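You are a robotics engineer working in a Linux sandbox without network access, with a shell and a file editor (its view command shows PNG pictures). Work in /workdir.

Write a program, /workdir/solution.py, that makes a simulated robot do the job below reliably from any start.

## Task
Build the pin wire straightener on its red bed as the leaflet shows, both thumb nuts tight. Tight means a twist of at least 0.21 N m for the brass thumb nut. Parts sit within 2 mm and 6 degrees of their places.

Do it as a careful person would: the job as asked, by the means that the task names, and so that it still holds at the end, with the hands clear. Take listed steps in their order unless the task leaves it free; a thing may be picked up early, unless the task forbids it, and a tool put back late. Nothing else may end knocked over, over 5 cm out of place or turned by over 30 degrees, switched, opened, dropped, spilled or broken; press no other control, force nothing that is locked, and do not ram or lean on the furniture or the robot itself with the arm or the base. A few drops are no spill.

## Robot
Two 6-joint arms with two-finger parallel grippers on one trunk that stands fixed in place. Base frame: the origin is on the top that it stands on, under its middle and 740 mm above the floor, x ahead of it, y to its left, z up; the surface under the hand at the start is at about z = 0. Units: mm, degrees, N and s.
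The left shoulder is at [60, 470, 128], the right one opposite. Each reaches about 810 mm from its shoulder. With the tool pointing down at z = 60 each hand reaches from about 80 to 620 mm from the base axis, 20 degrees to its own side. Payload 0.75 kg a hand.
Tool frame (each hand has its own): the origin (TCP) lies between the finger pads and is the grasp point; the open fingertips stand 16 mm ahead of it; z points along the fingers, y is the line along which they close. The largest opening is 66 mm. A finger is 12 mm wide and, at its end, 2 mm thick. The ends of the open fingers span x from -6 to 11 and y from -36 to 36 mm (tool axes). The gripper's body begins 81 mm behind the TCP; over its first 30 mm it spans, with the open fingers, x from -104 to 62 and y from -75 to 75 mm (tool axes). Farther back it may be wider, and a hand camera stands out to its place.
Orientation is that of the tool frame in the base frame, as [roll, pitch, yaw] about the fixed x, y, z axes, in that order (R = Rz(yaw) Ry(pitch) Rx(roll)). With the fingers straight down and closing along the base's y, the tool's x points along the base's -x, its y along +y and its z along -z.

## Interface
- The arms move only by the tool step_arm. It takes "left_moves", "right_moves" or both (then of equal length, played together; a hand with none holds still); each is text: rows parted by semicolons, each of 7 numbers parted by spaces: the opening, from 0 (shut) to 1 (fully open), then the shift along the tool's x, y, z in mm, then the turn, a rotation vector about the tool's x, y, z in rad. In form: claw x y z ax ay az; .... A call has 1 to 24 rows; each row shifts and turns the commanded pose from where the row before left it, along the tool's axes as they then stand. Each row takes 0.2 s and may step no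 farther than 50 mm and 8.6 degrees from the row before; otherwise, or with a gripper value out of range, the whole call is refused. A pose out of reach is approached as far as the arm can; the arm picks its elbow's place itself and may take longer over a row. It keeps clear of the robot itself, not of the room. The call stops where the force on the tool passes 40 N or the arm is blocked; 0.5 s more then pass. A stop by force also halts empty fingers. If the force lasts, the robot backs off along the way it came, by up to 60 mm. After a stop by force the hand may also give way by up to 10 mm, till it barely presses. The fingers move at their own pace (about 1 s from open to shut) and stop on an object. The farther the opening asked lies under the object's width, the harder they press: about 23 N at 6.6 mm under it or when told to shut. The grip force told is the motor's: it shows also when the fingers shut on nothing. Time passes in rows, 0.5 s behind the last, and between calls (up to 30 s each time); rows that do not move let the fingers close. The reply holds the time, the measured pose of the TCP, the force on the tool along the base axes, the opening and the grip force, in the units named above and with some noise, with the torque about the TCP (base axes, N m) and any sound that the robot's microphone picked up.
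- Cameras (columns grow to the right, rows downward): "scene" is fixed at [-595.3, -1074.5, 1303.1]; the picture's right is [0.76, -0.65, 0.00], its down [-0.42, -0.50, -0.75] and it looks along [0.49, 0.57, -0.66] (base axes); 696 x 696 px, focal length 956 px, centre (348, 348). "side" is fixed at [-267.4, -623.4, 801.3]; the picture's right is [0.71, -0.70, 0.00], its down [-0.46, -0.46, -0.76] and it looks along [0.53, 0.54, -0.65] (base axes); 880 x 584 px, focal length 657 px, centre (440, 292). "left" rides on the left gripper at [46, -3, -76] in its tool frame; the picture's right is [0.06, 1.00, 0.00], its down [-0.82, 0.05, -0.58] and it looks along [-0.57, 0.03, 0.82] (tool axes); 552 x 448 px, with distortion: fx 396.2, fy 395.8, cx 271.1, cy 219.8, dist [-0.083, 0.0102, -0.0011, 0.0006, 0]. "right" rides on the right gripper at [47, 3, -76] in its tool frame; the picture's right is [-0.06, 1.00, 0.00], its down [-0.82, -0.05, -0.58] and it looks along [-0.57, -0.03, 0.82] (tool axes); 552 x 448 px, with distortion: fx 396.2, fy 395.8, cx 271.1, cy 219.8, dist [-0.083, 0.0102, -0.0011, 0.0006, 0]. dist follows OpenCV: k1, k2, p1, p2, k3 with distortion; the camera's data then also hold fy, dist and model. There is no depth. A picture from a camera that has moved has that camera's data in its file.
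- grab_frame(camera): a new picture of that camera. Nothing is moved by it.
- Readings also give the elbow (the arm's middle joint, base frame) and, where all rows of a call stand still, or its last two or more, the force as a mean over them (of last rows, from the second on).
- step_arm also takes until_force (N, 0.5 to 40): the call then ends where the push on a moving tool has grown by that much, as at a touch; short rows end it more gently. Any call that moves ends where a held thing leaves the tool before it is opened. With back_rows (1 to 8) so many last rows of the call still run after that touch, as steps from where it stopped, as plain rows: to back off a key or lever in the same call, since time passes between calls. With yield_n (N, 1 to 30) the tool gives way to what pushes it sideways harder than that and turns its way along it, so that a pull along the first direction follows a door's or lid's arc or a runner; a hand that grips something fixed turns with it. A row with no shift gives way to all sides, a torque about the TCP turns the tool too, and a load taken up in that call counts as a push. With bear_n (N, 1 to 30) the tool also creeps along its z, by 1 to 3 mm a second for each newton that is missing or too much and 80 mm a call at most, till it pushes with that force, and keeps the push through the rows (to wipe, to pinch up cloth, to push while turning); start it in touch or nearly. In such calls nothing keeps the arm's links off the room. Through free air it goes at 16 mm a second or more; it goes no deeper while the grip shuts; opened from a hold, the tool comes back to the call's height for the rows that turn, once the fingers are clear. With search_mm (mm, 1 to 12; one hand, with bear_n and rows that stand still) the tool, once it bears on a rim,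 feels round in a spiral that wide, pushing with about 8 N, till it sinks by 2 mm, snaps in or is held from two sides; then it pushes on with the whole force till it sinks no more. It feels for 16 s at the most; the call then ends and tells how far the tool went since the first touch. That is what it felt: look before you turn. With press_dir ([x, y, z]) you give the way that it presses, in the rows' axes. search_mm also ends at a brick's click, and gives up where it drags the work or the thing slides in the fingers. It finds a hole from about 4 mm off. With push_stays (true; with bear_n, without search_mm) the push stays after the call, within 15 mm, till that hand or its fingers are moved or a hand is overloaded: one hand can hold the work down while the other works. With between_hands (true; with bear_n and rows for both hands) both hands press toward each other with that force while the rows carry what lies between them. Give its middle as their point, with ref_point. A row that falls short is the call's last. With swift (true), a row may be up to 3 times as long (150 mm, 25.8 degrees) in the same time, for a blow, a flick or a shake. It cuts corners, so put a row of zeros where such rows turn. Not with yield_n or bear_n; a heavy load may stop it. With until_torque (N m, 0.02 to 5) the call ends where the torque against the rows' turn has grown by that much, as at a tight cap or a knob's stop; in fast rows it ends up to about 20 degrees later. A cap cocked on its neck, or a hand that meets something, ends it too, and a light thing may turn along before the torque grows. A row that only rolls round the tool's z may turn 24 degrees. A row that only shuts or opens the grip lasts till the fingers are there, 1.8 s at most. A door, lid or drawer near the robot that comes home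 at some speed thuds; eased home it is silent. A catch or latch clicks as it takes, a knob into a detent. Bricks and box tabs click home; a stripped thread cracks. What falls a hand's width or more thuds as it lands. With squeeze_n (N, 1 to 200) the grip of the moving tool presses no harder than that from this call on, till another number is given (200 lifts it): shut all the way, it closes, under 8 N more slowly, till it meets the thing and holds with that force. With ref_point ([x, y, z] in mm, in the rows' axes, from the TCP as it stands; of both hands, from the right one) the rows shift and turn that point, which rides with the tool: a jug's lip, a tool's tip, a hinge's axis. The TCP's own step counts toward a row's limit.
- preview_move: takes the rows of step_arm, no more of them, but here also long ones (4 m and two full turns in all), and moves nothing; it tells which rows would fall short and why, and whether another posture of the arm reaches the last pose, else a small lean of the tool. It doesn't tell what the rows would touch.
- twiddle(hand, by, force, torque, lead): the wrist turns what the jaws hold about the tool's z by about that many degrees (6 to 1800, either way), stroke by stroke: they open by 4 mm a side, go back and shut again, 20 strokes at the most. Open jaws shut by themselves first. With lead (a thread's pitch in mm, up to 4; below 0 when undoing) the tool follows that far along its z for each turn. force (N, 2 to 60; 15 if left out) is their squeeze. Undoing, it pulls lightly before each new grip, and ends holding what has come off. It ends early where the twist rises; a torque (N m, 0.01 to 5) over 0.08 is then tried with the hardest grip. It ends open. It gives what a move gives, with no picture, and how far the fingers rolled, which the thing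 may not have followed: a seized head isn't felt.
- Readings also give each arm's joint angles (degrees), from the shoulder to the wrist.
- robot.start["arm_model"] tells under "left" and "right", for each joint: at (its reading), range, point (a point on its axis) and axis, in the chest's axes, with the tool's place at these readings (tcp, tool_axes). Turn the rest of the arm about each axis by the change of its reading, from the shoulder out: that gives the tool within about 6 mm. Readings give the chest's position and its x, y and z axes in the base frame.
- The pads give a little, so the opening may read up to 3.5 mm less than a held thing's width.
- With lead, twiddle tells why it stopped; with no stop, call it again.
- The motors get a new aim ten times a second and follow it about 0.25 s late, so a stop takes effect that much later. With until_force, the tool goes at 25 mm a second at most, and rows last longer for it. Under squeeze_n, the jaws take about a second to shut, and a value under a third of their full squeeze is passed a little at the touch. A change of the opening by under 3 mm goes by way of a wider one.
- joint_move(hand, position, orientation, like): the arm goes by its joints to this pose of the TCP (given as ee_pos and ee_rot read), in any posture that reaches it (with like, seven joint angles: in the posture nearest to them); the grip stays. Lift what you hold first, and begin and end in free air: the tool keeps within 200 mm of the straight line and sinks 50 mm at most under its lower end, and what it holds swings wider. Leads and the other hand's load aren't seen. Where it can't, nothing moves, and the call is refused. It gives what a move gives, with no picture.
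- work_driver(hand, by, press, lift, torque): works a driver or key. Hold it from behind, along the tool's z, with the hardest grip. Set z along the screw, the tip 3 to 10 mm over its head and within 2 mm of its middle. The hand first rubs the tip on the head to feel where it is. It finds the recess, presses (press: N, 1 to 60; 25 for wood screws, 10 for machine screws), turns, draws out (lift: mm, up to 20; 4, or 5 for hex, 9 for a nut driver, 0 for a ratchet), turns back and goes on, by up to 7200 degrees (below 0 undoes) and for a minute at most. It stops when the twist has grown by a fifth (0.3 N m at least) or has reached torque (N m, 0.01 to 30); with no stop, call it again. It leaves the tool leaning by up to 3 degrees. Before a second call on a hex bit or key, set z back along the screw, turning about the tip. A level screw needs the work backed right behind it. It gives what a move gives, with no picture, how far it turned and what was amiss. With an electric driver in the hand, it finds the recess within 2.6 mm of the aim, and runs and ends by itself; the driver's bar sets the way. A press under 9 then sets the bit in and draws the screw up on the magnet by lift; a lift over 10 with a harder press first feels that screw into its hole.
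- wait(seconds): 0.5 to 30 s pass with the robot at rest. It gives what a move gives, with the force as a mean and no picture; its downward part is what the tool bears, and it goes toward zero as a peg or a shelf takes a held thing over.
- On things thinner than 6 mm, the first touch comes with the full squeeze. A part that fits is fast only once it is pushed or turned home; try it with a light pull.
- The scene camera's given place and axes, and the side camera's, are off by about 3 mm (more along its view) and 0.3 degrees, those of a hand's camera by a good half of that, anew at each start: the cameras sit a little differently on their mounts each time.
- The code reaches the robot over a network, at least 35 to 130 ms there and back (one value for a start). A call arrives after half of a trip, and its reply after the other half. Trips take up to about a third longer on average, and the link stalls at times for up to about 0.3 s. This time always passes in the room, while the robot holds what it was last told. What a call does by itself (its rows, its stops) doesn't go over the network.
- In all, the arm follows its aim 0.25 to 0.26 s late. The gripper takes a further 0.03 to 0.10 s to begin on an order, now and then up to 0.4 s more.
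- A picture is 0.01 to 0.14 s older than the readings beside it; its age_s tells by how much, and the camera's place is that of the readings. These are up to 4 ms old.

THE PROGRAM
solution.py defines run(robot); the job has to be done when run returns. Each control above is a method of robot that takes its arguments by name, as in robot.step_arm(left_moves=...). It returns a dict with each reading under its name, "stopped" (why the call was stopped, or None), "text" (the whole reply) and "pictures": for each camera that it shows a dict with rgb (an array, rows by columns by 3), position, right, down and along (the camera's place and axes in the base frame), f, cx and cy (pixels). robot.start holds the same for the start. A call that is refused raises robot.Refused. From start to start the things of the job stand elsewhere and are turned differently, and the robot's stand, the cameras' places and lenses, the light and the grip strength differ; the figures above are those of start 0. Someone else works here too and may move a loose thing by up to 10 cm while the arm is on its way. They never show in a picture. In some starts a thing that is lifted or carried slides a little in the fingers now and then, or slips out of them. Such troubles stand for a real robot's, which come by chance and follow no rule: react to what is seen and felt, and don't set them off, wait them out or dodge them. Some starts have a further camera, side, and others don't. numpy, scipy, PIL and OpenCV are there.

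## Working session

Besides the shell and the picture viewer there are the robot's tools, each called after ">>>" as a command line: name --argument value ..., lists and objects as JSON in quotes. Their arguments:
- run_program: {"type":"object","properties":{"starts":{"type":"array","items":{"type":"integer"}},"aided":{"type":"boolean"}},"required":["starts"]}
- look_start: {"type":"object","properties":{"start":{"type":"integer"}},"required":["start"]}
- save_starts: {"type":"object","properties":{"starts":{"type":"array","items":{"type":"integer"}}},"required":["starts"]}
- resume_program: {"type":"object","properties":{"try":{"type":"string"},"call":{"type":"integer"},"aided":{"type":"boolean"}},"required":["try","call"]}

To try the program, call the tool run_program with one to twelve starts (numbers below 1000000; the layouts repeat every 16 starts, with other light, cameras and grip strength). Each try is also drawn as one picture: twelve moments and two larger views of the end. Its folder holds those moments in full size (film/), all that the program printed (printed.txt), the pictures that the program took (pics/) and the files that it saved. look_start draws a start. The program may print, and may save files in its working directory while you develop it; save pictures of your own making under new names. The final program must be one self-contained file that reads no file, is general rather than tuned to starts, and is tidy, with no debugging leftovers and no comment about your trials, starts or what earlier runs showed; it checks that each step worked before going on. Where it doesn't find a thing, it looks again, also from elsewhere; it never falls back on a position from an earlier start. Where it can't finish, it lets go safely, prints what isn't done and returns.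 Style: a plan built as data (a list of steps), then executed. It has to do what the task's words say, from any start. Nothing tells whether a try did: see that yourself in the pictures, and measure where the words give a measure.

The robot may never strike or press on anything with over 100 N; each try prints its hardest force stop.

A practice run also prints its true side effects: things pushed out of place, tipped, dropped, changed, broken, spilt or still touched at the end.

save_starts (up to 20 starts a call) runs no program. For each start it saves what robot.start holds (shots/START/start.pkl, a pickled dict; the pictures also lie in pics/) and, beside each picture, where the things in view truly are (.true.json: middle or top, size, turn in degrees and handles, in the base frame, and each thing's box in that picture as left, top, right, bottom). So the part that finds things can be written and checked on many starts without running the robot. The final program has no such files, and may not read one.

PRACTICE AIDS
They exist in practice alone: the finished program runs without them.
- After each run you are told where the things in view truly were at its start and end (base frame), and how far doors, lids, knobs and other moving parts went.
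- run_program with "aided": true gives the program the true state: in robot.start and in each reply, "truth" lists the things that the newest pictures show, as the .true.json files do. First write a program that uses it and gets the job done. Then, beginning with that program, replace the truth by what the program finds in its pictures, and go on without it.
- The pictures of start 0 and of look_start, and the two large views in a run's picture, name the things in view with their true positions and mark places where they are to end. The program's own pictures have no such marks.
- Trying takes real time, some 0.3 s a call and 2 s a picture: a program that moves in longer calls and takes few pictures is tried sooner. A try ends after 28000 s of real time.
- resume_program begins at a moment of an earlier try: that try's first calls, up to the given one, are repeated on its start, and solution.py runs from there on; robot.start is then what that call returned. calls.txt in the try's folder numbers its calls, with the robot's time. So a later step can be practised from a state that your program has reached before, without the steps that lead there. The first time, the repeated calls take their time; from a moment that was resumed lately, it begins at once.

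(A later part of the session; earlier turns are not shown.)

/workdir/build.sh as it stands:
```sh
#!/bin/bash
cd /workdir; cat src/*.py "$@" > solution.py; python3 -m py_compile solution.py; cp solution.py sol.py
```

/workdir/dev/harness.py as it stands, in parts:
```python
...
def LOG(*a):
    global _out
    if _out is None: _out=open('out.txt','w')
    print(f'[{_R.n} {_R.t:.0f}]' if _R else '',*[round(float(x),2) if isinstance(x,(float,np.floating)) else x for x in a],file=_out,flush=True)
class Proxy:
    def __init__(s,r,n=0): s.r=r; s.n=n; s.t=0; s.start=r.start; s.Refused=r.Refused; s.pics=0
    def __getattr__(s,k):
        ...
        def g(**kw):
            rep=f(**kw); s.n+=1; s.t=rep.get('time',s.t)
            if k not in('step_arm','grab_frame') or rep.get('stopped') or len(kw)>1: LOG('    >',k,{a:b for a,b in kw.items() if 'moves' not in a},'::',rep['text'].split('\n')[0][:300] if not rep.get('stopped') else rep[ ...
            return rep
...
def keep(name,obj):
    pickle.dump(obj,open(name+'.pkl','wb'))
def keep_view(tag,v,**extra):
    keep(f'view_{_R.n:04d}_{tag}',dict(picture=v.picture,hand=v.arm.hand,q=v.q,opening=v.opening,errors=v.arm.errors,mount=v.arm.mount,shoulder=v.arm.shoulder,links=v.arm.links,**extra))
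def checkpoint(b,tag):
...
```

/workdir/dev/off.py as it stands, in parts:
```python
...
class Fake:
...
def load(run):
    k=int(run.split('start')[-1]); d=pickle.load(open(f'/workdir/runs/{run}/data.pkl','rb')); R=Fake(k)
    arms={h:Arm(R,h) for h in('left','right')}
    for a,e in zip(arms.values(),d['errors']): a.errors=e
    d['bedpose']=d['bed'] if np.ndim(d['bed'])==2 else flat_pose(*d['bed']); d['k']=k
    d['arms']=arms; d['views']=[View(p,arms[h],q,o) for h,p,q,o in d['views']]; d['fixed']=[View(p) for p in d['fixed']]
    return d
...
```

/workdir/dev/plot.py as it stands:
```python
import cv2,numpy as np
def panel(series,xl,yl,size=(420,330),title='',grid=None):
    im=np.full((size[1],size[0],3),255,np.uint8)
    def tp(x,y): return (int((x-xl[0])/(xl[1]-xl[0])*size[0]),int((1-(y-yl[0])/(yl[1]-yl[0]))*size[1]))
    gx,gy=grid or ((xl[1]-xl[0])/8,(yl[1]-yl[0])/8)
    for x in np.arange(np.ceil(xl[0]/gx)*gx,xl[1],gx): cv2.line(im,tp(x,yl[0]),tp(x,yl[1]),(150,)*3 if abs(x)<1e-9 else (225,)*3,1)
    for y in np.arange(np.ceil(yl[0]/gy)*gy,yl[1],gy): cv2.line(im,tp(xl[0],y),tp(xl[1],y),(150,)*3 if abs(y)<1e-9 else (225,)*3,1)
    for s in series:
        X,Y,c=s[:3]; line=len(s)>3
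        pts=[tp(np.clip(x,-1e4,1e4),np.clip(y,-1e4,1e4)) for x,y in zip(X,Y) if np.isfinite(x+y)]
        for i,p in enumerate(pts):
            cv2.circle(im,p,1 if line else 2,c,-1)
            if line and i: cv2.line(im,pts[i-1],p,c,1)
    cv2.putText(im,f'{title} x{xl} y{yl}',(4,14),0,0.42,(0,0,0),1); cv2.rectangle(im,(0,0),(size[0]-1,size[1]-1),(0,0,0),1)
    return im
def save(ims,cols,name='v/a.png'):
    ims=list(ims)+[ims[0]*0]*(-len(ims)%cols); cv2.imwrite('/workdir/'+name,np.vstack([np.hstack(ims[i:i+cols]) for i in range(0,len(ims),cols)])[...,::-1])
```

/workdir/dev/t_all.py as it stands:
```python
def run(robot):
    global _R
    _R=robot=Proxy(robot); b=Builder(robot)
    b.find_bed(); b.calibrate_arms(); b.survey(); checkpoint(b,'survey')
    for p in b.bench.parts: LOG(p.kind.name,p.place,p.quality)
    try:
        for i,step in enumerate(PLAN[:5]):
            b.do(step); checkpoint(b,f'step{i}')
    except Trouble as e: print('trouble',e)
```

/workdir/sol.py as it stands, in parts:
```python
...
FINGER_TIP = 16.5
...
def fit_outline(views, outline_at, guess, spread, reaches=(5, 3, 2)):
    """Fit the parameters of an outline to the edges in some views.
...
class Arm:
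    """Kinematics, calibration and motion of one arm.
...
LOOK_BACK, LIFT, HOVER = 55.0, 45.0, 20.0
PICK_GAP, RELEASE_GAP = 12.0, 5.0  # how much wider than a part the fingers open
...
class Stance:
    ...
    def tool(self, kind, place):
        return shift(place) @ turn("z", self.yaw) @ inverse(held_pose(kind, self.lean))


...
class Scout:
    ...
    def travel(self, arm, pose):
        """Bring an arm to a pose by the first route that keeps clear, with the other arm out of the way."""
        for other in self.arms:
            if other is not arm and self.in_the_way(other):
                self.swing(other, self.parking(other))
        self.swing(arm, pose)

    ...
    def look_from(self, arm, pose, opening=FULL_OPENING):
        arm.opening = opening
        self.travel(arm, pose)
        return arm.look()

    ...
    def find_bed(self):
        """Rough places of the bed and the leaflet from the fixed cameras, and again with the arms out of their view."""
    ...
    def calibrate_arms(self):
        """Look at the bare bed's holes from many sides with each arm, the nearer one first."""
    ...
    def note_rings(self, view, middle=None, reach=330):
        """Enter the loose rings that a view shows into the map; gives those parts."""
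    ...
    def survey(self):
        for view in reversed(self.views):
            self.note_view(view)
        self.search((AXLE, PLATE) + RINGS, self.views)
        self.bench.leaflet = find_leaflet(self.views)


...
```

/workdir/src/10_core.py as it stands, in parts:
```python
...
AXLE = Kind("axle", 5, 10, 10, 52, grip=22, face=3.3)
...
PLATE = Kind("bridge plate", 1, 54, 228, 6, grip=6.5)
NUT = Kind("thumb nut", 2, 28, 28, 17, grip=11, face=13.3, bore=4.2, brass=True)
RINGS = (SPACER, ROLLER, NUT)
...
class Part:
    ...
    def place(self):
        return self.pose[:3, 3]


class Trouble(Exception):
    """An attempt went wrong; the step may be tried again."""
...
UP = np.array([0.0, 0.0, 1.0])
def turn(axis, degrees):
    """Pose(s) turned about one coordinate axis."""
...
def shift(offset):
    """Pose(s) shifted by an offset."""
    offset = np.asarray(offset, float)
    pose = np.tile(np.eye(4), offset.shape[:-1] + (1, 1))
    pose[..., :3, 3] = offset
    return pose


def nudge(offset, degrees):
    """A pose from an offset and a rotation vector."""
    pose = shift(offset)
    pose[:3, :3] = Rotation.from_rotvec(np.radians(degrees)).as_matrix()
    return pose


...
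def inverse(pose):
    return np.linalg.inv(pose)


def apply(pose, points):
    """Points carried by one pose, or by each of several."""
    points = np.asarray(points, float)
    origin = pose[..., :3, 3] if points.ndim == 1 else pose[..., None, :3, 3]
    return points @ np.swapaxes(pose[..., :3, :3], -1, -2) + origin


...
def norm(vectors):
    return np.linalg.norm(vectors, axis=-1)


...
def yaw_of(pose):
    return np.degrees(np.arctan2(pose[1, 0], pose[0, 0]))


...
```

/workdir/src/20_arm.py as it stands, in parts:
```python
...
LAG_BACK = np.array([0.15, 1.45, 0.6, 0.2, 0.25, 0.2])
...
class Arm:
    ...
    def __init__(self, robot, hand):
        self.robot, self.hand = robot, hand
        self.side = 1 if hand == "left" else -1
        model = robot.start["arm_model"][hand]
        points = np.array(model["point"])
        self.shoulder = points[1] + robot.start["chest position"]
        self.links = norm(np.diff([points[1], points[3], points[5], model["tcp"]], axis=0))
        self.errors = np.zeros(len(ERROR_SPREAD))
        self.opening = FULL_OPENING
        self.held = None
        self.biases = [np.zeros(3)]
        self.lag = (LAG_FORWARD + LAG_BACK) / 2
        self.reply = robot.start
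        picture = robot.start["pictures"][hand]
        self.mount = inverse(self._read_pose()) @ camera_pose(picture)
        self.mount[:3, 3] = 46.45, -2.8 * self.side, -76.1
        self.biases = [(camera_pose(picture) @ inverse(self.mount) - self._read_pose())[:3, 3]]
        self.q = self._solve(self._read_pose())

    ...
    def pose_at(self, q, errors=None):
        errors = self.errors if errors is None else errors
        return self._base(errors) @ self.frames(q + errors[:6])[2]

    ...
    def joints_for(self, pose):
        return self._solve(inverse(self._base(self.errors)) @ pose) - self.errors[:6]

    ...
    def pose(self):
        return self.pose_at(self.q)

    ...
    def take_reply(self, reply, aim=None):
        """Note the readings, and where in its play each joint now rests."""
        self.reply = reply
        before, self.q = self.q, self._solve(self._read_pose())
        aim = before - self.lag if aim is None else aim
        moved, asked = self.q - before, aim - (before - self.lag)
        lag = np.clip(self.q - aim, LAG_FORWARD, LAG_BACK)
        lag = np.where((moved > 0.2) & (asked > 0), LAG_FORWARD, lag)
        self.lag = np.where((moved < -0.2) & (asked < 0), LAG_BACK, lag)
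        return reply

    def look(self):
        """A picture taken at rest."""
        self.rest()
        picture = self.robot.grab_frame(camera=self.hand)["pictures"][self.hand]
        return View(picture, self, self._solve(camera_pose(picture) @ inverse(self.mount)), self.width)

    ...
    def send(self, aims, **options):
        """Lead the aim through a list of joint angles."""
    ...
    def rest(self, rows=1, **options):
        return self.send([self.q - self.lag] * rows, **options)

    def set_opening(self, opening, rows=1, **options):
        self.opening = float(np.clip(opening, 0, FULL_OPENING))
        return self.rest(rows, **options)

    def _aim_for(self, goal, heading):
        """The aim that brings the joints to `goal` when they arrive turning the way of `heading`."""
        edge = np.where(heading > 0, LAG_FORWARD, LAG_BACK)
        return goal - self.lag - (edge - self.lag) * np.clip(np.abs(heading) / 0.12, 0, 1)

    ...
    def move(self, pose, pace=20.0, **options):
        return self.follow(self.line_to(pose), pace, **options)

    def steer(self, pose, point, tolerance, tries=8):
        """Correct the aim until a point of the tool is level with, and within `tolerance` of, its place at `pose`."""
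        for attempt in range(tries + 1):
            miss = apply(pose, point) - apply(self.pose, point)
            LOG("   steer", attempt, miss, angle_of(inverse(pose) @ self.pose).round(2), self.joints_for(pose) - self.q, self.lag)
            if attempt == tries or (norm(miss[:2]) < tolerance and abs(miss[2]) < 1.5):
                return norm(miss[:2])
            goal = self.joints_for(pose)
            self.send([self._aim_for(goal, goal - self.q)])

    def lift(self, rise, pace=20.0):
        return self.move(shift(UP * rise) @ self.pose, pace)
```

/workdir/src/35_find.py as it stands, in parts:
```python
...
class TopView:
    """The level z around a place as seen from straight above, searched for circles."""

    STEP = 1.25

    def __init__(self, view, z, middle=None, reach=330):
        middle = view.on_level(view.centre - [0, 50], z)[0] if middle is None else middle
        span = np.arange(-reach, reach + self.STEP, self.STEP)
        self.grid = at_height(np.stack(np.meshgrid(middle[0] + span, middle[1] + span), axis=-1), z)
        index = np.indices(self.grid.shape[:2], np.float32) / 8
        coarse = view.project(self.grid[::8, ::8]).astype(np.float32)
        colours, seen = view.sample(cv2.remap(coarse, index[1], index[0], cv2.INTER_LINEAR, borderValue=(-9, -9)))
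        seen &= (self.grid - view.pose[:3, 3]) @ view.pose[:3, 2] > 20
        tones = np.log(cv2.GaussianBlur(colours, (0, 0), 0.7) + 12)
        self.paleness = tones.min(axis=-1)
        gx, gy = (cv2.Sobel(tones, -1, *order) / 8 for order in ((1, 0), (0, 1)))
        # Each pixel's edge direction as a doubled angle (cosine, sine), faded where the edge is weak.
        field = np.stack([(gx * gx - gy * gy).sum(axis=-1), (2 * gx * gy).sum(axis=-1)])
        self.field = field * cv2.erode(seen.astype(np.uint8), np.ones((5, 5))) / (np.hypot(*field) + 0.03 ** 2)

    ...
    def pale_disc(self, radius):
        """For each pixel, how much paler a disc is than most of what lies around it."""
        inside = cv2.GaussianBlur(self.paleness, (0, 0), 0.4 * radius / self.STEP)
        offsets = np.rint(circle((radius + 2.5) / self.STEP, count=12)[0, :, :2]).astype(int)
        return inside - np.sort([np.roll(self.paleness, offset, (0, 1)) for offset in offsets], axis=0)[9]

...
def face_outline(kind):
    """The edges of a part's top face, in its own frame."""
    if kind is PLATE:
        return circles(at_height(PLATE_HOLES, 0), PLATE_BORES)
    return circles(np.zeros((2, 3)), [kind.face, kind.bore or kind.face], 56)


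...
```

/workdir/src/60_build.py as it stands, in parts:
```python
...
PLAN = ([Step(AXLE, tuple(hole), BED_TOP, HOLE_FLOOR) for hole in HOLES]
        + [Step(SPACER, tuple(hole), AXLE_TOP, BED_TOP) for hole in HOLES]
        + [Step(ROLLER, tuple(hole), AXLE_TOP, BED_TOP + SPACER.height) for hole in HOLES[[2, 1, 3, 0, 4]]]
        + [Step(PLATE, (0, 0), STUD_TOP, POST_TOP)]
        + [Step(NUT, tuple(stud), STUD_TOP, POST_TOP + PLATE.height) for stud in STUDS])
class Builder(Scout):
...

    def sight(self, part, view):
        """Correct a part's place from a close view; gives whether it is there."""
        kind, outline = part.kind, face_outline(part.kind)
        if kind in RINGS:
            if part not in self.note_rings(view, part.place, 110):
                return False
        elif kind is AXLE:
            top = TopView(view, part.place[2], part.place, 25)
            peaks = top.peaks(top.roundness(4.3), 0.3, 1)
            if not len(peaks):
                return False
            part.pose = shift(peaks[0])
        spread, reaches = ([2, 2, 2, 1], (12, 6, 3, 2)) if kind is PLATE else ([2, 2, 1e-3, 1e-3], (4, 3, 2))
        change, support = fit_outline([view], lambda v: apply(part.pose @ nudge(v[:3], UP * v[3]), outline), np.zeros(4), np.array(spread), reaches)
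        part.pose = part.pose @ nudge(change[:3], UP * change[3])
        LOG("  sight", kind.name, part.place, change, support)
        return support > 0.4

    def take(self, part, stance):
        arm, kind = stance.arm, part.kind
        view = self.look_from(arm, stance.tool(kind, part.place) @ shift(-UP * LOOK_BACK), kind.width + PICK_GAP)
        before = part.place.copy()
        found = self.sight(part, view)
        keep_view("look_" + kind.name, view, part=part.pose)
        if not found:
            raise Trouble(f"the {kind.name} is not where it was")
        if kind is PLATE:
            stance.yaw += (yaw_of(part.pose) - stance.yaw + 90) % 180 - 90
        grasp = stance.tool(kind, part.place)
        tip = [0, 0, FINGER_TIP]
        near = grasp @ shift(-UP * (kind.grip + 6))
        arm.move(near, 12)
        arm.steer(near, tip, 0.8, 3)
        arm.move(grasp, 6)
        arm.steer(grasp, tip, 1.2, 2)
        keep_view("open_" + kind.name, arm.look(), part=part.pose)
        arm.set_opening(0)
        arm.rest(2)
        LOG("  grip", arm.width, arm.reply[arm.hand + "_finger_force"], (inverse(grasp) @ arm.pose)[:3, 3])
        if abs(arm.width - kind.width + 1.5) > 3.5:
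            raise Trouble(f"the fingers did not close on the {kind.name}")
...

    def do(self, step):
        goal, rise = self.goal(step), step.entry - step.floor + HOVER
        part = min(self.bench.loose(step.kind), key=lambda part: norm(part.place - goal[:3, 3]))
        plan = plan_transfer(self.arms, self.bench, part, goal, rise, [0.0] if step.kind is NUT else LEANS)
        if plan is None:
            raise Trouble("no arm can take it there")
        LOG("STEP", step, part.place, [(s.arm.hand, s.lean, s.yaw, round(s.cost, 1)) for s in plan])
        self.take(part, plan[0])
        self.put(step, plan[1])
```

View /workdir/v/a.png

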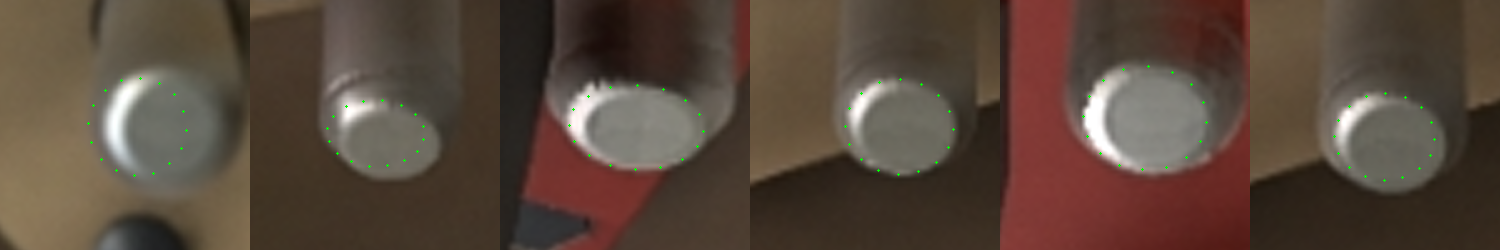

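```bash
cd /workdir; python3 - <<'E'
def sub(f,a,b):
    s=open(f).read(); assert a in s,(f,a); open(f,'w').write(s.replace(a,b))
s=open('src/20_arm.py').read()
i=s.index('    def steer(self'); j=s.index('    def lift(self')
s=s[:i]+'''    def steer(self, pose):
        """One small step towards a pose that takes up most of the play of each joint that has to reverse."""
        goal = self.joints_for(pose)
        self.send([0.6 * self._aim_for(goal, goal - self.q) + 0.4 * (goal - self.lag)])

    def relax(self):
        """Take back the aim by as much as something has held the joints from following it."""
        strain, self.strain = self.strain, np.zeros(6)
        self.send([self.q - self.lag + strain])
        self.strain = np.zeros(6)

    def pressing(self):
        """How far below the tool its aim lies, beyond the joints' play."""
        return (self.pose - self.pose_at(self.q - self.strain))[2, 3]

'''+s[j:]
open('src/20_arm.py','w').write(s)
sub('src/20_arm.py','''        self.lag = np.where((moved < -0.2) & (asked < 0), LAG_BACK, lag)
''','''        self.lag = np.where((moved < -0.2) & (asked < 0), LAG_BACK, lag)
        self.strain = self.strain + self.q - aim - self.lag
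        TRACE(self, before, aim)
''')
sub('src/20_arm.py','''        self.reply = robot.start
''','''        self.strain = np.zeros(6)
        self.reply = robot.start
''')
s=open('src/60_build.py').read()
i=s.index('    def sight(self'); j=s.index('    def do(self')
s=s[:i]+'''    def sight(self, part, view):
        """Correct a part's place from a close view; gives whether it is there."""
        kind, outline = part.kind, face_outline(part.kind)
        if kind is AXLE:
            top = TopView(view, part.place[2], part.place, 25)
            peaks = [peak for peak in top.peaks(top.pale_disc(kind.face), 0.2, 3) if norm(peak - part.place) < 18]
            if not peaks:
                return False
            top = TopView(view, part.place[2], peaks[0], 12, 0.3)
            LOG("  sight", kind.name, part.place, top.peaks(top.pale_disc(kind.face), 0.1, 1) - part.place)
            part.pose = shift(top.peaks(top.pale_disc(kind.face), 0.1, 1)[0])
            return True
        if kind in RINGS and part not in self.note_rings(view, part.place, 110):
            return False
        spread, reaches = ([2, 2, 2, 1], (12, 6, 3, 2)) if kind is PLATE else ([2, 2, 1e-3, 1e-3], (4, 3, 2))
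        change, support = fit_outline([view], lambda v: apply(part.pose @ nudge(v[:3], UP * v[3]), outline), np.zeros(4), np.array(spread), reaches)
        part.pose = part.pose @ nudge(change[:3], UP * change[3])
        LOG("  sight", kind.name, part.place, change, support)
        return support > 0.4

    def centre(self, arm, pose_at, point, height, tolerance, tries):
        """Steer a point of the tool over its place while it sinks to a height."""
        for _ in range(tries):
            now = apply(arm.pose, point)
            miss = norm((apply(pose_at(now[2]), point) - now)[:2])
            LOG("   centre", miss, now[2] - height)
            if miss < tolerance and now[2] < height + 1.5:
                break
            arm.steer(pose_at(max(height, now[2] - 4.0) if now[2] > height - 1.5 else height))

    def sink(self, arm, pose_at, point, height, stride):
        """Lower a point of the tool to a height step by step; gives the height at which it ends or is held up."""
        arm.strain = np.zeros(6)
        for _ in range(30):
            now = apply(arm.pose, point)
            LOG("   sink", now - apply(pose_at(height), point), arm.pressing(), arm.reply[arm.hand + "_contact_force"])
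            if now[2] < height + 0.7 or arm.pressing() > 6:
                break
            arm.steer(pose_at(max(now[2] - stride, height - 1.0)))
        return apply(arm.pose, point)[2]

    def take(self, part, stance):
        arm, kind = stance.arm, part.kind
        view = self.look_from(arm, stance.tool(kind, part.place) @ shift(-UP * LOOK_BACK), kind.width + PICK_GAP)
        found = self.sight(part, view)
        keep_view("look_" + kind.name, view, part=part.pose)
        if not found:
            raise Trouble(f"the {kind.name} is not where it was")
        if kind is PLATE:
            stance.yaw += (yaw_of(part.pose) - stance.yaw + 90) % 180 - 90
        grasp, tip = stance.tool(kind, part.place), np.array([3, 0, FINGER_TIP])
        depth = apply(grasp, tip)[2]

        def tool_at(height):
            return grasp @ shift(UP * (height - depth) / grasp[2, 2])

        arm.move(tool_at(part.place[2] + 9), 12)
        self.centre(arm, tool_at, tip, part.place[2] + 4, 1.2, 4)
        self.sink(arm, tool_at, tip, depth, 6)
        if arm.pressing() > 3:
            arm.relax()
        keep_view("open_" + kind.name, arm.look(), part=part.pose)
        arm.set_opening(0)
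        arm.rest(2)
        LOG("  grip", arm.width, arm.reply[arm.hand + "_finger_force"], (inverse(grasp) @ arm.pose)[:3, 3])
        if abs(arm.width - kind.width + 1.5) > 3.5:
            raise Trouble(f"the fingers did not close on the {kind.name}")
        in_tool = inverse(arm.pose) @ shift(part.place) @ turn("z", stance.yaw)
        lean = np.degrees(np.arctan2(-in_tool[0, 2], -in_tool[2, 2]))
        part.pose = shift(in_tool[:3, 3] * [1, 0, 1]) @ turn("y", lean - 180) @ turn("z", 90 * (kind is PLATE))
        self.bench.parts.remove(part)
        arm.held = part
        keep_view("shut_" + kind.name, arm.look(), held=part.pose)
        arm.lift(LIFT, 10)
        keep_view("lift_" + kind.name, arm.look(), held=part.pose)

    def put(self, step, stance):
        arm, kind = stance.arm, step.kind
        part = arm.held

        def tool_at(underside):
            return shift(self.goal(step, underside)[:3, 3]) @ turn("z", stance.yaw) @ inverse(part.pose)

        self.travel(arm, tool_at(step.entry + HOVER))
        view = arm.look()
        keep_view("hover_" + kind.name, view, held=part.pose, bed=self.bench.bed)
        LOG("  width", arm.width)
        if arm.width < kind.width - 5:
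            raise Trouble(f"the {kind.name} slipped out")
        foot = apply(part.pose, -UP * kind.height)
        arm.move(tool_at(step.entry + 11), 5)
        self.centre(arm, tool_at, foot, step.entry + 3, 0.6, 8)
        keep_view("aim_" + kind.name, arm.look(), held=part.pose, bed=self.bench.bed)
        checkpoint(self, "aim")
        inside = step.entry - (5 if kind is not NUT else 9)
        height = self.sink(arm, tool_at, foot, inside, 3)
        if height > inside + 1.5 and kind is not NUT:
            keep_view("stall_" + kind.name, arm.look(), held=part.pose, bed=self.bench.bed)
            arm.relax()
            arm.rest(2, bear_n=8, search_mm=4, press_dir=[float(v) for v in -arm.pose[2, :3]])
            LOG("  searched", apply(arm.pose, foot) - apply(tool_at(step.entry), foot), arm.reply[arm.hand + "_contact_force"], arm.reply["text"])
            keep_view("searched_" + kind.name, arm.look(), held=part.pose, bed=self.bench.bed)
        if kind is not NUT:
            height = self.sink(arm, tool_at, foot, step.floor, 6)
            if arm.pressing() > 3:
                arm.relax()
            if height > step.floor + 6:
                keep_view("jam_" + kind.name, arm.look(), held=part.pose, bed=self.bench.bed)
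                raise Trouble(f"the {kind.name} did not go in")
        keep_view("down_" + kind.name, arm.look(), held=part.pose, bed=self.bench.bed)
        if kind is NUT:
            for _ in range(5):
                reply = self.robot.twiddle(hand=arm.hand, by=1800, force=15, torque=0.35, lead=1.25)
                arm.take_reply(reply)
                LOG("  twiddle", apply(arm.pose, foot), reply["text"])
                keep_view("twiddle", arm.look(), held=part.pose, bed=self.bench.bed)
                if reply["stopped"]:
                    break
        arm.set_opening(kind.width + (RELEASE_GAP if kind not in (AXLE, PLATE) else PICK_GAP))
        arm.held, part.pose, part.built = None, self.goal(step), True
        self.bench.parts.append(part)
        arm.lift(step.entry - step.floor + HOVER + 15, 10)
        keep_view("done_" + kind.name, arm.look(), part=part.pose, bed=self.bench.bed)

'''+s[j:]
open('src/60_build.py','w').write(s)
s=open('src/35_find.py').read()
s=s.replace('''    STEP = 1.25

    def __init__(self, view, z, middle=None, reach=330):
''','''    def __init__(self, view, z, middle=None, reach=330, step=1.25):
        self.step = step
''').replace('self.STEP','self.step')
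open('src/35_find.py','w').write(s)
s=open('dev/harness.py').read()
s=s.replace("s.t=rep.get('time',s.t)","s.t=rep.get('time',s.t); s.truth=rep.get('truth') if rep.get('pictures') else getattr(s,'_tr',None); s._tr=s.truth")
s=s.replace("s.pics=0","s.pics=0; s._tr=s.truth=None")
s=s.replace("links=v.arm.links,**extra","links=v.arm.links,truth=_R.truth,**extra")
s+='''
_T=[]
def TRACE(a,before,aim):
    if _R: _T.append(dict(n=_R.n,t=_R.t,hand=a.hand,q0=before,aim=aim,q=a.q,lag=a.lag,F=a.reply[a.hand+'_contact_force'],M=a.reply[a.hand+'_ft_torque'],w=a.width,held=a.held and a.held.kind.name,j=a.reply[a.hand+'_joint angles']))
'''
open('dev/harness.py','w').write(s)
open('dev/t_all.py','w').write('''def run(robot):
    global _R
    _R=robot=Proxy(robot); b=Builder(robot)
    try:
        b.find_bed(); b.calibrate_arms(); b.survey(); checkpoint(b,'survey')
        for p in b.bench.parts: LOG(p.kind.name,p.place,p.quality)
        for i,step in enumerate(PLAN):
            b.do(step); checkpoint(b,f'step{i}')
    except Trouble as e: print('trouble',i,e)
    finally: keep('trace',_T)
''')
E
./build.sh dev/harness.py dev/t_all.py
```

```text
(no output)
```

>>> run_program --starts '[0,1,3,4,9,15]' --aided true

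```text
start 0: the program ran to its end; ended at 616 s after 500 calls; force stops 0; side effects: none; picture: runs/009_start0/film.png
truly, at the start (base frame, mm): roller axle middle [330.0, 374.0, 34.0], turned -90.0 degrees; brass spacer middle [195.0, 316.0, 5.0], turned -106.0 degrees; grooved roller middle [185.0, -158.0, 9.0], turned -65.0 degrees; roller axle middle [330.0, 332.0, 34.0], turned -90.0 degrees; brass spacer middle [183.0, 76.0, 5.0], turned -138.0 degrees; grooved roller middle [421.0, -298.0, 9.0], turned 11.0 degrees; roller axle middle [330.0, 290.0, 34.0], turned -90.0 degrees; brass spacer middle [80.0, 233.0, 5.0], turned -74.0 degrees; grooved roller middle [98.0, -321.0, 9.0], turned 170.0 degrees; roller axle middle [330.0, 248.0, 34.0], turned -90.0 degrees; brass spacer middle [271.0, 338.0, 5.0], turned 104.0 degrees; grooved roller middle [218.0, -348.0, 9.0], turned -75.0 degrees; roller axle middle [330.0, 206.0, 34.0], turned -90.0 degrees; brass spacer middle [345.0, 60.0, 5.0], turned -140.0 degrees; grooved roller middle [110.0, -16.0, 9.0], turned 1.0 degrees; black bridge plate middle [350.0, -280.0, 21.0], turned -90.0 degrees
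truly, at the end (base frame, mm): roller axle middle [286.0, 68.0, 25.0], turned -136.0 degrees; brass spacer middle [237.0, 346.0, 5.0], turned -103.0 degrees; grooved roller middle [185.0, -158.0, 9.0], turned -65.0 degrees; roller axle middle [252.0, 56.0, 25.0], turned -178.0 degrees; brass spacer middle [262.0, -18.0, 25.0], turned -130.0 degrees; grooved roller middle [421.0, -298.0, 9.0], turned 11.0 degrees; roller axle middle [297.0, 10.0, 32.0], turned -124.0 degrees; brass spacer middle [297.0, 10.0, 25.0], turned -52.0 degrees; grooved roller middle [98.0, -321.0, 9.0], turned 170.0 degrees; roller axle middle [262.0, -18.0, 32.0], turned -114.0 degrees; brass spacer middle [271.0, 338.0, 5.0], turned 104.0 degrees; grooved roller middle [218.0, -348.0, 9.0], turned -75.0 degrees; roller axle middle [298.0, -46.0, 32.0], turned 103.0 degrees; brass spacer middle [298.0, -46.0, 25.0], turned -26.0 degrees; grooved roller middle [110.0, -16.0, 9.0], turned 1.0 degrees; black bridge plate middle [350.0, -280.0, 21.0], turned -90.0 degrees
trouble 8 the fingers did not close on the spacer

start 1: the program ran to its end; ended at 434 s after 333 calls; force stops 0; side effects: none; picture: runs/009_start1/film.png
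truly, at the start (base frame, mm): roller axle middle [330.0, 324.0, 34.0], turned -90.0 degrees; brass spacer middle [271.0, 144.0, 5.0], turned -109.0 degrees; grooved roller middle [101.0, -238.0, 9.0], turned 156.0 degrees; roller axle middle [330.0, 282.0, 34.0], turned -90.0 degrees; brass spacer middle [422.0, 221.0, 5.0], turned -99.0 degrees; grooved roller middle [378.0, -128.0, 9.0], turned -108.0 degrees; roller axle middle [330.0, 240.0, 34.0], turned -90.0 degrees; brass spacer middle [521.0, 268.0, 5.0], turned 171.0 degrees; grooved roller middle [156.0, -25.0, 9.0], turned -124.0 degrees; roller axle middle [330.0, 198.0, 34.0], turned -90.0 degrees; brass spacer middle [192.0, 63.0, 5.0], turned 156.0 degrees; grooved roller middle [207.0, -452.0, 9.0], turned 40.0 degrees; roller axle middle [330.0, 156.0, 34.0], turned -90.0 degrees; brass spacer middle [217.0, 170.0, 5.0], turned -12.0 degrees; grooved roller middle [163.0, -156.0, 9.0], turned 146.0 degrees; black bridge plate middle [350.0, -330.0, 21.0], turned -90.0 degrees
truly, at the end (base frame, mm): roller axle middle [294.0, 19.0, 39.0], turned -124.0 degrees; brass spacer middle [271.0, 144.0, 5.0], turned -109.0 degrees; grooved roller middle [101.0, -238.0, 9.0], turned 156.0 degrees; roller axle middle [263.0, -12.0, 32.0], turned -122.0 degrees; brass spacer middle [422.0, 221.0, 5.0], turned -99.0 degrees; grooved roller middle [378.0, -128.0, 9.0], turned -108.0 degrees; roller axle middle [298.0, -40.0, 32.0], turned 105.0 degrees; brass spacer middle [521.0, 268.0, 5.0], turned 171.0 degrees; grooved roller middle [156.0, -25.0, 9.0], turned -124.0 degrees; roller axle middle [263.0, -68.0, 32.0], turned -104.0 degrees; brass spacer middle [192.0, 63.0, 5.0], turned 156.0 degrees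; grooved roller middle [207.0, -452.0, 9.0], turned 40.0 degrees; roller axle middle [297.0, -96.0, 32.0], turned -101.0 degrees; brass spacer middle [217.0, 170.0, 5.0], turned -12.0 degrees; grooved roller middle [163.0, -156.0, 9.0], turned 146.0 degrees; black bridge plate middle [350.0, -330.0, 21.0], turned -90.0 degrees
trouble 5 the spacer is not where it was

start 3: the program ran to its end; ended at 310 s after 213 calls; force stops 0; side effects: wire axle is still touched; picture: runs/009_start3/film.png
truly, at the start (base frame, mm): roller axle middle [380.0, 324.0, 34.0], turned -90.0 degrees; brass spacer middle [410.0, -46.0, 5.0], turned 67.0 degrees; grooved roller middle [247.0, -90.0, 9.0], turned 65.0 degrees; roller axle middle [380.0, 282.0, 34.0], turned -90.0 degrees; brass spacer middle [323.0, 200.0, 5.0], turned -126.0 degrees; grooved roller middle [129.0, -172.0, 9.0], turned -170.0 degrees; roller axle middle [380.0, 240.0, 34.0], turned -90.0 degrees; brass spacer middle [238.0, 303.0, 5.0], turned 29.0 degrees; grooved roller middle [421.0, -102.0, 9.0], turned 57.0 degrees; roller axle middle [380.0, 198.0, 34.0], turned -90.0 degrees; brass spacer middle [263.0, 53.0, 5.0], turned -25.0 degrees; grooved roller middle [541.0, -357.0, 9.0], turned -178.0 degrees; roller axle middle [380.0, 156.0, 34.0], turned -90.0 degrees; brass spacer middle [103.0, 225.0, 5.0], turned -165.0 degrees; grooved roller middle [62.0, -295.0, 9.0], turned -96.0 degrees; black bridge plate middle [400.0, -330.0, 21.0], turned -90.0 degrees
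truly, at the end (base frame, mm): roller axle middle [380.0, 324.0, 34.0], turned -90.0 degrees; brass spacer middle [410.0, -46.0, 5.0], turned 67.0 degrees; grooved roller middle [247.0, -90.0, 9.0], turned 65.0 degrees; roller axle middle [380.0, 282.0, 34.0], turned -90.0 degrees; brass spacer middle [323.0, 200.0, 5.0], turned -126.0 degrees; grooved roller middle [129.0, -172.0, 9.0], turned -170.0 degrees; roller axle middle [380.0, 240.0, 34.0], turned -90.0 degrees; brass spacer middle [238.0, 303.0, 5.0], turned 29.0 degrees; grooved roller middle [421.0, -102.0, 9.0], turned 57.0 degrees; roller axle middle [312.0, -69.0, 46.0], turned -101.0 degrees; brass spacer middle [263.0, 53.0, 5.0], turned -25.0 degrees; grooved roller middle [541.0, -357.0, 9.0], turned -178.0 degrees; roller axle middle [348.0, -96.0, 32.0], turned -128.0 degrees; brass spacer middle [103.0, 225.0, 5.0], turned -165.0 degrees; grooved roller middle [62.0, -295.0, 9.0], turned -96.0 degrees; black bridge plate middle [400.0, -330.0, 21.0], turned -90.0 degrees
trouble 1 the axle did not go in

start 4: the program ran to its end; ended at 366 s after 206 calls; force stops 0; side effects: wire axle is still touched; picture: runs/009_start4/film.png
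truly, at the start (base frame, mm): roller axle middle [380.0, 374.0, 34.0], turned -90.0 degrees; brass spacer middle [262.0, 135.0, 5.0], turned 112.0 degrees; grooved roller middle [336.0, -408.0, 9.0], turned -85.0 degrees; roller axle middle [380.0, 332.0, 34.0], turned -90.0 degrees; brass spacer middle [115.0, 186.0, 5.0], turned -49.0 degrees; grooved roller middle [241.0, -200.0, 9.0], turned -64.0 degrees; roller axle middle [380.0, 290.0, 34.0], turned -90.0 degrees; brass spacer middle [226.0, 221.0, 5.0], turned -137.0 degrees; grooved roller middle [112.0, -78.0, 9.0], turned -153.0 degrees; roller axle middle [380.0, 248.0, 34.0], turned -90.0 degrees; brass spacer middle [337.0, 230.0, 5.0], turned 16.0 degrees; grooved roller middle [249.0, 25.0, 9.0], turned 130.0 degrees; roller axle middle [380.0, 206.0, 34.0], turned -90.0 degrees; brass spacer middle [306.0, 291.0, 5.0], turned -134.0 degrees; grooved roller middle [314.0, -173.0, 9.0], turned 2.0 degrees; black bridge plate middle [400.0, -280.0, 21.0], turned -90.0 degrees
truly, at the end (base frame, mm): roller axle middle [380.0, 374.0, 34.0], turned -90.0 degrees; brass spacer middle [262.0, 135.0, 5.0], turned 112.0 degrees; grooved roller middle [336.0, -408.0, 9.0], turned -85.0 degrees; roller axle middle [380.0, 332.0, 34.0], turned -90.0 degrees; brass spacer middle [115.0, 186.0, 5.0], turned -49.0 degrees; grooved roller middle [241.0, -200.0, 9.0], turned -64.0 degrees; roller axle middle [380.0, 290.0, 34.0], turned -90.0 degrees; brass spacer middle [226.0, 221.0, 5.0], turned -137.0 degrees; grooved roller middle [112.0, -78.0, 9.0], turned -153.0 degrees; roller axle middle [380.0, 248.0, 34.0], turned -90.0 degrees; brass spacer middle [337.0, 230.0, 5.0], turned 16.0 degrees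; grooved roller middle [249.0, 25.0, 9.0], turned 130.0 degrees; roller axle middle [349.0, -51.0, 46.0], turned -145.0 degrees; brass spacer middle [306.0, 291.0, 5.0], turned -134.0 degrees; grooved roller middle [314.0, -173.0, 9.0], turned 2.0 degrees; black bridge plate middle [400.0, -280.0, 21.0], turned -90.0 degrees
trouble 0 the axle did not go in

start 9: the program ran to its end; ended at 275 s after 169 calls; force stops 0; side effects: wire axle is still touched; picture: runs/009_start9/film.png
truly, at the start (base frame, mm): roller axle middle [380.0, 374.0, 34.0], turned -90.0 degrees; brass spacer middle [412.0, -33.0, 5.0], turned -149.0 degrees; grooved roller middle [206.0, -248.0, 9.0], turned 68.0 degrees; roller axle middle [380.0, 332.0, 34.0], turned -90.0 degrees; brass spacer middle [199.0, 289.0, 5.0], turned -108.0 degrees; grooved roller middle [239.0, -433.0, 9.0], turned 133.0 degrees; roller axle middle [380.0, 290.0, 34.0], turned -90.0 degrees; brass spacer middle [415.0, 66.0, 5.0], turned -134.0 degrees; grooved roller middle [196.0, -162.0, 9.0], turned -74.0 degrees; roller axle middle [380.0, 248.0, 34.0], turned -90.0 degrees; brass spacer middle [247.0, 310.0, 5.0], turned -43.0 degrees; grooved roller middle [288.0, -151.0, 9.0], turned -151.0 degrees; roller axle middle [380.0, 206.0, 34.0], turned -90.0 degrees; brass spacer middle [162.0, 43.0, 5.0], turned -118.0 degrees; grooved roller middle [264.0, 21.0, 9.0], turned -54.0 degrees; black bridge plate middle [400.0, -280.0, 21.0], turned -90.0 degrees
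truly, at the end (base frame, mm): roller axle middle [380.0, 374.0, 34.0], turned -90.0 degrees; brass spacer middle [412.0, -33.0, 5.0], turned -149.0 degrees; grooved roller middle [206.0, -248.0, 9.0], turned 68.0 degrees; roller axle middle [380.0, 332.0, 34.0], turned -90.0 degrees; brass spacer middle [199.0, 289.0, 5.0], turned -108.0 degrees; grooved roller middle [239.0, -433.0, 9.0], turned 133.0 degrees; roller axle middle [380.0, 290.0, 34.0], turned -90.0 degrees; brass spacer middle [415.0, 66.0, 5.0], turned -134.0 degrees; grooved roller middle [196.0, -162.0, 9.0], turned -74.0 degrees; roller axle middle [380.0, 248.0, 34.0], turned -90.0 degrees; brass spacer middle [247.0, 310.0, 5.0], turned -43.0 degrees; grooved roller middle [288.0, -151.0, 9.0], turned -151.0 degrees; roller axle middle [352.0, -51.0, 46.0], turned -132.0 degrees; brass spacer middle [162.0, 43.0, 5.0], turned -118.0 degrees; grooved roller middle [264.0, 21.0, 9.0], turned -54.0 degrees; black bridge plate middle [400.0, -280.0, 21.0], turned -90.0 degrees
trouble 0 the axle did not go in

start 15: the program ran to its end; ended at 419 s after 373 calls; force stops 0; side effects: wire spacer is still touched; picture: runs/009_start15/film.png
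truly, at the start (base frame, mm): roller axle middle [380.0, 374.0, 34.0], turned -90.0 degrees; brass spacer middle [225.0, 58.0, 5.0], turned -146.0 degrees; grooved roller middle [121.0, 1.0, 9.0], turned 15.0 degrees; roller axle middle [380.0, 332.0, 34.0], turned -90.0 degrees; brass spacer middle [238.0, 430.0, 5.0], turned -53.0 degrees; grooved roller middle [257.0, -293.0, 9.0], turned 80.0 degrees; roller axle middle [380.0, 290.0, 34.0], turned -90.0 degrees; brass spacer middle [392.0, 157.0, 5.0], turned 172.0 degrees; grooved roller middle [443.0, -37.0, 9.0], turned 32.0 degrees; roller axle middle [380.0, 248.0, 34.0], turned -90.0 degrees; brass spacer middle [423.0, 206.0, 5.0], turned -65.0 degrees; grooved roller middle [224.0, -12.0, 9.0], turned -50.0 degrees; roller axle middle [380.0, 206.0, 34.0], turned -90.0 degrees; brass spacer middle [274.0, 250.0, 5.0], turned -173.0 degrees; grooved roller middle [534.0, -251.0, 9.0], turned 117.0 degrees; black bridge plate middle [400.0, -280.0, 21.0], turned -90.0 degrees
truly, at the end (base frame, mm): roller axle middle [347.0, 66.0, 32.0], turned -128.0 degrees; brass spacer middle [351.0, -45.0, 34.0], turned -161.0 degrees; grooved roller middle [121.0, 1.0, 9.0], turned 15.0 degrees; roller axle middle [312.0, 38.0, 32.0], turned -128.0 degrees; brass spacer middle [238.0, 430.0, 5.0], turned -53.0 degrees; grooved roller middle [257.0, -293.0, 9.0], turned 80.0 degrees; roller axle middle [347.0, 10.0, 32.0], turned -121.0 degrees; brass spacer middle [392.0, 157.0, 5.0], turned 172.0 degrees; grooved roller middle [443.0, -37.0, 9.0], turned 32.0 degrees; roller axle middle [313.0, -18.0, 32.0], turned -114.0 degrees; brass spacer middle [423.0, 206.0, 5.0], turned -65.0 degrees; grooved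 roller middle [224.0, -12.0, 9.0], turned -50.0 degrees; roller axle middle [343.0, -26.0, 25.0], turned -162.0 degrees; brass spacer middle [274.0, 250.0, 5.0], turned -173.0 degrees; grooved roller middle [534.0, -251.0, 9.0], turned 117.0 degrees; black bridge plate middle [400.0, -280.0, 21.0], turned -90.0 degrees
trouble 5 the spacer did not go in
```

```bash
cd /workdir; sed -n '/STEP/,$p' runs/009_start4/out.txt | cut -c1-260; echo; sed -n '/STEP axle at (-17.5, 28)/,/STEP axle at (17.5, 56/p' runs/009_start0/out.txt | cut -c1-200
```

```text
[167 313] STEP axle at (17.5, -56) [388.13 201.86  60.  ] [('left', np.float64(10.0), np.float64(-22.489454267323623), np.float64(5.9)), ('left', np.float64(10.0), np.float64(299.7347369961076), np.float64(9.3))]
[167 313]   swing left [379.38 205.48 110.15] 0 0.0 25.0
[170 320]   sight axle [388.13 201.86  60.  ] [[-2.5  -0.35  0.  ]]
[171 322]    centre 2.8 3.09
[172 323]    centre 1.21 0.7
[173 324]    centre 0.78 -1.71
[173 324]    sink [-4.23  2.19 23.08] 0.0 [-2.5, 2.5, -0.4]
[174 324]    sink [-0.69  0.96 18.85] 0.5 [0.1, -0.5, 1.5]
[175 325]    sink [-1.95  0.6  13.35] 0.98 [0.7, 0.4, 0.8]
[176 326]    sink [-2.51  0.31  6.  ] -0.38 [-1.0, -0.3, 1.5]
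[177 327]    sink [ 0.8  -0.22  0.45] 0.09 [0.4, -0.3, 1.4]
[181 330]   grip 8.7 30.7 [-1.74  1.79  1.12]
[186 334]   swing left [354.17 -51.13  87.18] 0 0.0 20.0
[189 337]   width 8.7
[190 338]    centre 1.41 2.54
[191 339]    centre 0.29 1.38
[193 340]    sink [-0.02  0.29  9.38] 0.0 [0.3, -1.7, 0.3]
[194 341]    sink [ 0.75 -0.98  9.33] 2.8 [0.3, -0.2, 0.0]
[195 342]    sink [ 0.83 -0.2  10.4 ] 8.0 [-2.1, 3.0, 0.0]
[199 361]     > step_arm {'bear_n': 8, 'search_mm': 4, 'press_dir': [0.1871538986679638, -0.0031307520887444524, 0.9823256163842722]} :: time: 361.4
[199 361]   searched [ 1.6  -5.26 -2.92] [0.7, -1.9, 12.9] time: 361.4
left_ee_pos: [353.1, -45.9, 61.2]
left_ee_rot: [177.5, 9.9, 117.5]
left_contact_force: [0.7, -1.9, 12.9]
left_mean force: [0.07, 0.26, 8.22]
left_ft_torque: [0.15, 0.05, -0.02]
left_grip_width: 8.7
left_finger_force: 31.3
left_joint angles: [61.1, 47.2, 0.0, 48.6, -2.3, 74.3, -0.8]
left_elbow: [186.0, 241.3, 289.3]
right_ee_pos: [292.4, -436.5, 261.6]
right_ee_rot: [178.8, 0.0, -178.0]
right_contact_force: [0.1, 0.2, 0.3]
right_mean force: [0.46, 0.06, 0.07]
right_ft_torque: [-0.04, -0.01, -0.01]
right_grip_width: 66.0
right_finger_force: 0.1
right_joint angles: [7.2, -23.3, 0.0, 106.7, 1.2, 96.4, 5.3]
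right_elbow: [2.3, -478.7, 425.7]
left joints allow a turn about the tool's z of: [170.0, -170.0]
the left tool went since the first touch: [-0.9, -2.2, -2.4]
chest position: [-0.0, 0.0, 128.0]
chest axes: [[1.0, 0.0, 0.0001], [0.0, 1.0, 0.0], [-0.0001, 0.0, 1.0]]
[201 362]    sink [ 1.68 -5.46 11.1 ] 0.0 [0.6, -2.8, 11.7]
[202 363]    sink [ 0.35 -2.75 10.88] 5.81 [-2.2, 0.6, 9.8]
[203 364]    sink [ 0.15 -2.19 10.85] 11.75 [-2.9, 3.0, 15.7]

[253 360] STEP axle at (-17.5, 28) [326.53 334.45  60.  ] [('left', np.float64(0.0), np.float64(331.54669488091673), np.float64(4.6)), ('left', np.float64(0.0), np.float64(292.94099601914075), np.floa
[253 360]   swing left [329.16 333.02 109.5 ] 0 -0.7 12.9
[256 364]   sight axle [326.53 334.45  60.  ] [[-1.25 -0.9   0.  ]]
[257 366]    centre 1.57 1.12
[258 367]    centre 0.82 0.69
[258 367]    sink [ 0.17  0.8  26.69] 0.0 [-1.2, -0.2, 1.7]
[259 368]    sink [ 0.04 -0.78 19.43] -1.47 [0.6, -0.5, 1.5]
[260 369]    sink [-0.86 -0.58 14.1 ] -0.8 [0.3, -1.6, 1.8]
[261 369]    sink [-0.12  0.19  7.75] -1.15 [-0.3, 0.9, 2.0]
[262 370]    sink [0.69 0.39 1.62] -1.25 [0.4, 0.1, 1.2]
[263 371]    sink [ 0.07 -0.17 -1.2 ] -1.46 [0.1, -0.7, 2.2]
[267 374]   grip 8.6 22.9 [-0.    1.48  1.92]
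[272 378]   swing left [263.96  38.11  84.57] 2 0.0 20.0
[275 382]   width 8.6
[276 383]    centre 3.84 2.49
[277 384]    centre 1.32 2.63
[278 385]    centre 0.85 1.11
[279 386]    centre 0.87 -0.45
[280 386]    centre 0.31 -0.39
[282 387]    sink [0.21 0.02 7.71] 0.0 [0.8, -1.6, -0.1]
[283 388]    sink [ 0.45 -0.24  6.18] -0.39 [-0.1, -1.6, 0.2]
[284 389]    sink [ 0.52 -0.03  5.19] 0.67 [0.2, 1.1, 5.6]
[285 390]    sink [ 1.   -0.95  4.95] 3.46 [0.5, -0.5, 11.2]
[286 391]    sink [ 1.13 -1.32  4.84] 6.37 [0.4, -2.4, 11.1]
[290 410]     > step_arm {'bear_n': 8, 'search_mm': 4, 'press_dir': [0.0075588306075607785, -0.0010261963559839856, 0.9999709050771854]} :: time: 409.7
[290 410]   searched [ 2.76 -5.17 -8.47] [-1.5, 0.7, 8.4] time: 409.7
left_ee_pos: [262.9, 28.7, 56.0]
left_ee_rot: [-177.9, 1.8, 116.5]
left_contact_force: [-1.5, 0.7, 8.4]
left_mean force: [0.06, 0.51, 8.53]
left_ft_torque: [0.13, 0.04, -0.08]
left_grip_width: 8.6
left_finger_force: 23.1
left_joint angles: [64.5, 29.2, 0.0, 81.3, 2.2, 67.7, 0.0]
left_elbow: [145.6, 289.0, 361.1]
right_ee_pos: [295.5, -442.8, 263.7]
right_ee_rot: [179.2, -1.9, -178.8]
right_contact_force: [0.4, 0.1, -0.7]
right_mean force: [0.03, -0.01, -0.02]
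right_ft_torque: [-0.01, -0.01, -0.03]
right_grip_width: 66.0
right_finger_force: 0.1
right_joint angles: [5.8, -21.5, 0.0, 105.0, 1.0, 98.4, 4.7]
right_elbow: [6.9, -475.6, 429.4]
left joints allow a turn about the tool's z of: [170.0, -170.0]
the left tool went since the first touch: [1.9, -4.4, -8.1]
chest position: [-0.3, 0.1, 127.9]
chest axes: [[1.0, 0.0, 0.0001], [0.0, 1.0, 0.0], [-0.0001, 0.0, 1.0]]
[292 410]    sink [ 2.76 -5.27  5.53] 0.0 [-1.1, 1.3, 9.2]
[293 411]    sink [ 2.25 -4.51  1.56] 2.08 [0.1, -3.2, 12.3]
[294 412]    sink [ 0.01  1.23 -2.48] -7.04 [0.0, -0.4, 11.7]
[300 418] STEP axle at (17.5, 56) [325.39 376.44  60.  ] [('left', np.float64(0.0), np.float64(339.04669488091673), np.float64(4.6)), ('left', np.float64(0.0), np.float64(300.44099601914075), np.float
```

```bash
cd /workdir; cat > /tmp/a.py <<'E'
import sys; sys.path.insert(0,'/workdir/dev'); from off import *
T=pickle.load(open('runs/009_start4/trace.pkl','rb'))
for t in T:
    if 186<=t['n']<=196: print(t['n'],'asked',t['aim']-(pq-pl),'moved',t['q']-t['q0'],'lag',t['lag'],t['F'],t['M'])
    if t['hand']=='left': pq,pl=t['q'],t['lag']
a=Arm(Fake(4),'left')
from plot import *
TT=[t for r in glob.glob('runs/009_start*/trace.pkl') for t in pickle.load(open(r,'rb')) if t['hand']=='left']
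X=[]
for t in TT:
    T0=a.pose_at(t['q']); Ts=a.pose_at(t['q']+np.eye(6)*0.01)
    J=np.column_stack([(Ts[:,:3,3]-T0[:3,3])/1000,Rotation.from_matrix(Ts[:,:3,:3]@T0[:3,:3].T).as_rotvec()])/np.radians(0.01)
    X.append(np.r_[J@np.r_[t['F'],t['M']],t['lag'],t['q']-t['q0']])
X=np.array(X); r=np.random.default_rng(0)
save([panel([(X[:,6+j]+r.normal(size=len(X))*0.02,X[:,j],(0,0,255))],(-1,2) if j in(1,2) else (-.5,.5),(-3,3) if j<3 else (-.4,.4),title=f'j{j} lag vs torque') for j in range(6)],3)
E
python3 /tmp/a.py
```

```text
187 asked [-19.92  39.85 -60.37  -3.62  22.48  19.87] moved [-19.69  39.25 -61.52  -3.63  23.56  19.98] lag [ 0.15 -0.25  0.6   0.2  -0.25 -0.2 ] [-4.3, 6.6, -1.0] [-0.04, -0.08, 0.04]
188 asked [0. 0. 0. 0. 0. 0.] moved [-0.    0.09 -0.18 -0.    0.09  0.  ] lag [ 0.15 -0.16  0.42  0.2  -0.16 -0.2 ] [-2.7, 6.5, -1.2] [-0.05, -0.07, -0.01]
190 asked [-0.03 -2.68  3.91  0.03 -3.25 -0.24] moved [-0.01 -1.08  3.98 -0.09 -3.6  -0.12] lag [ 0.15  1.45 -0.55  0.08  0.25 -0.07] [5.1, -7.9, -0.6] [0.02, 0.05, 0.01]
191 asked [-0.02  1.15  0.27  0.25 -0.67  0.02] moved [-0.01 -0.17  0.58  0.1  -0.81 -0.06] lag [ 0.15  0.13 -0.55 -0.07  0.25 -0.15] [1.9, -2.5, 0.2] [0.04, 0.07, 0.03]
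192 asked [0. 0. 0. 0. 0. 0.] moved [0. 0. 0. 0. 0. 0.] lag [ 0.15  0.13 -0.55 -0.07  0.25 -0.15] [0.3, -1.7, 0.3] [0.05, 0.06, 0.0]
194 asked [-0.01  0.56 -0.43 -0.   -0.14  0.09] moved [ 0.01 -0.07  0.18 -0.   -0.51 -0.01] lag [ 0.15 -0.25  0.06 -0.07  0.25 -0.2 ] [0.3, -0.2, 0.0] [0.06, 0.09, 0.02]
195 asked [-0.02  0.4  -0.56  0.    0.67  0.08] moved [ 0.01  0.04 -0.31  0.09  0.46  0.11] lag [ 0.15 -0.25  0.6   0.02 -0.25 -0.18] [-2.1, 3.0, 0.0] [-0.07, 0.02, 0.01]
196 asked [0. 0. 0. 0. 0. 0.] moved [-0.01  0.01 -0.01  0.   -0.01 -0.01] lag [ 0.14 -0.24  0.59  0.02 -0.25 -0.19] [-1.8, 3.3, -0.8] [0.02, 0.01, 0.03]
```

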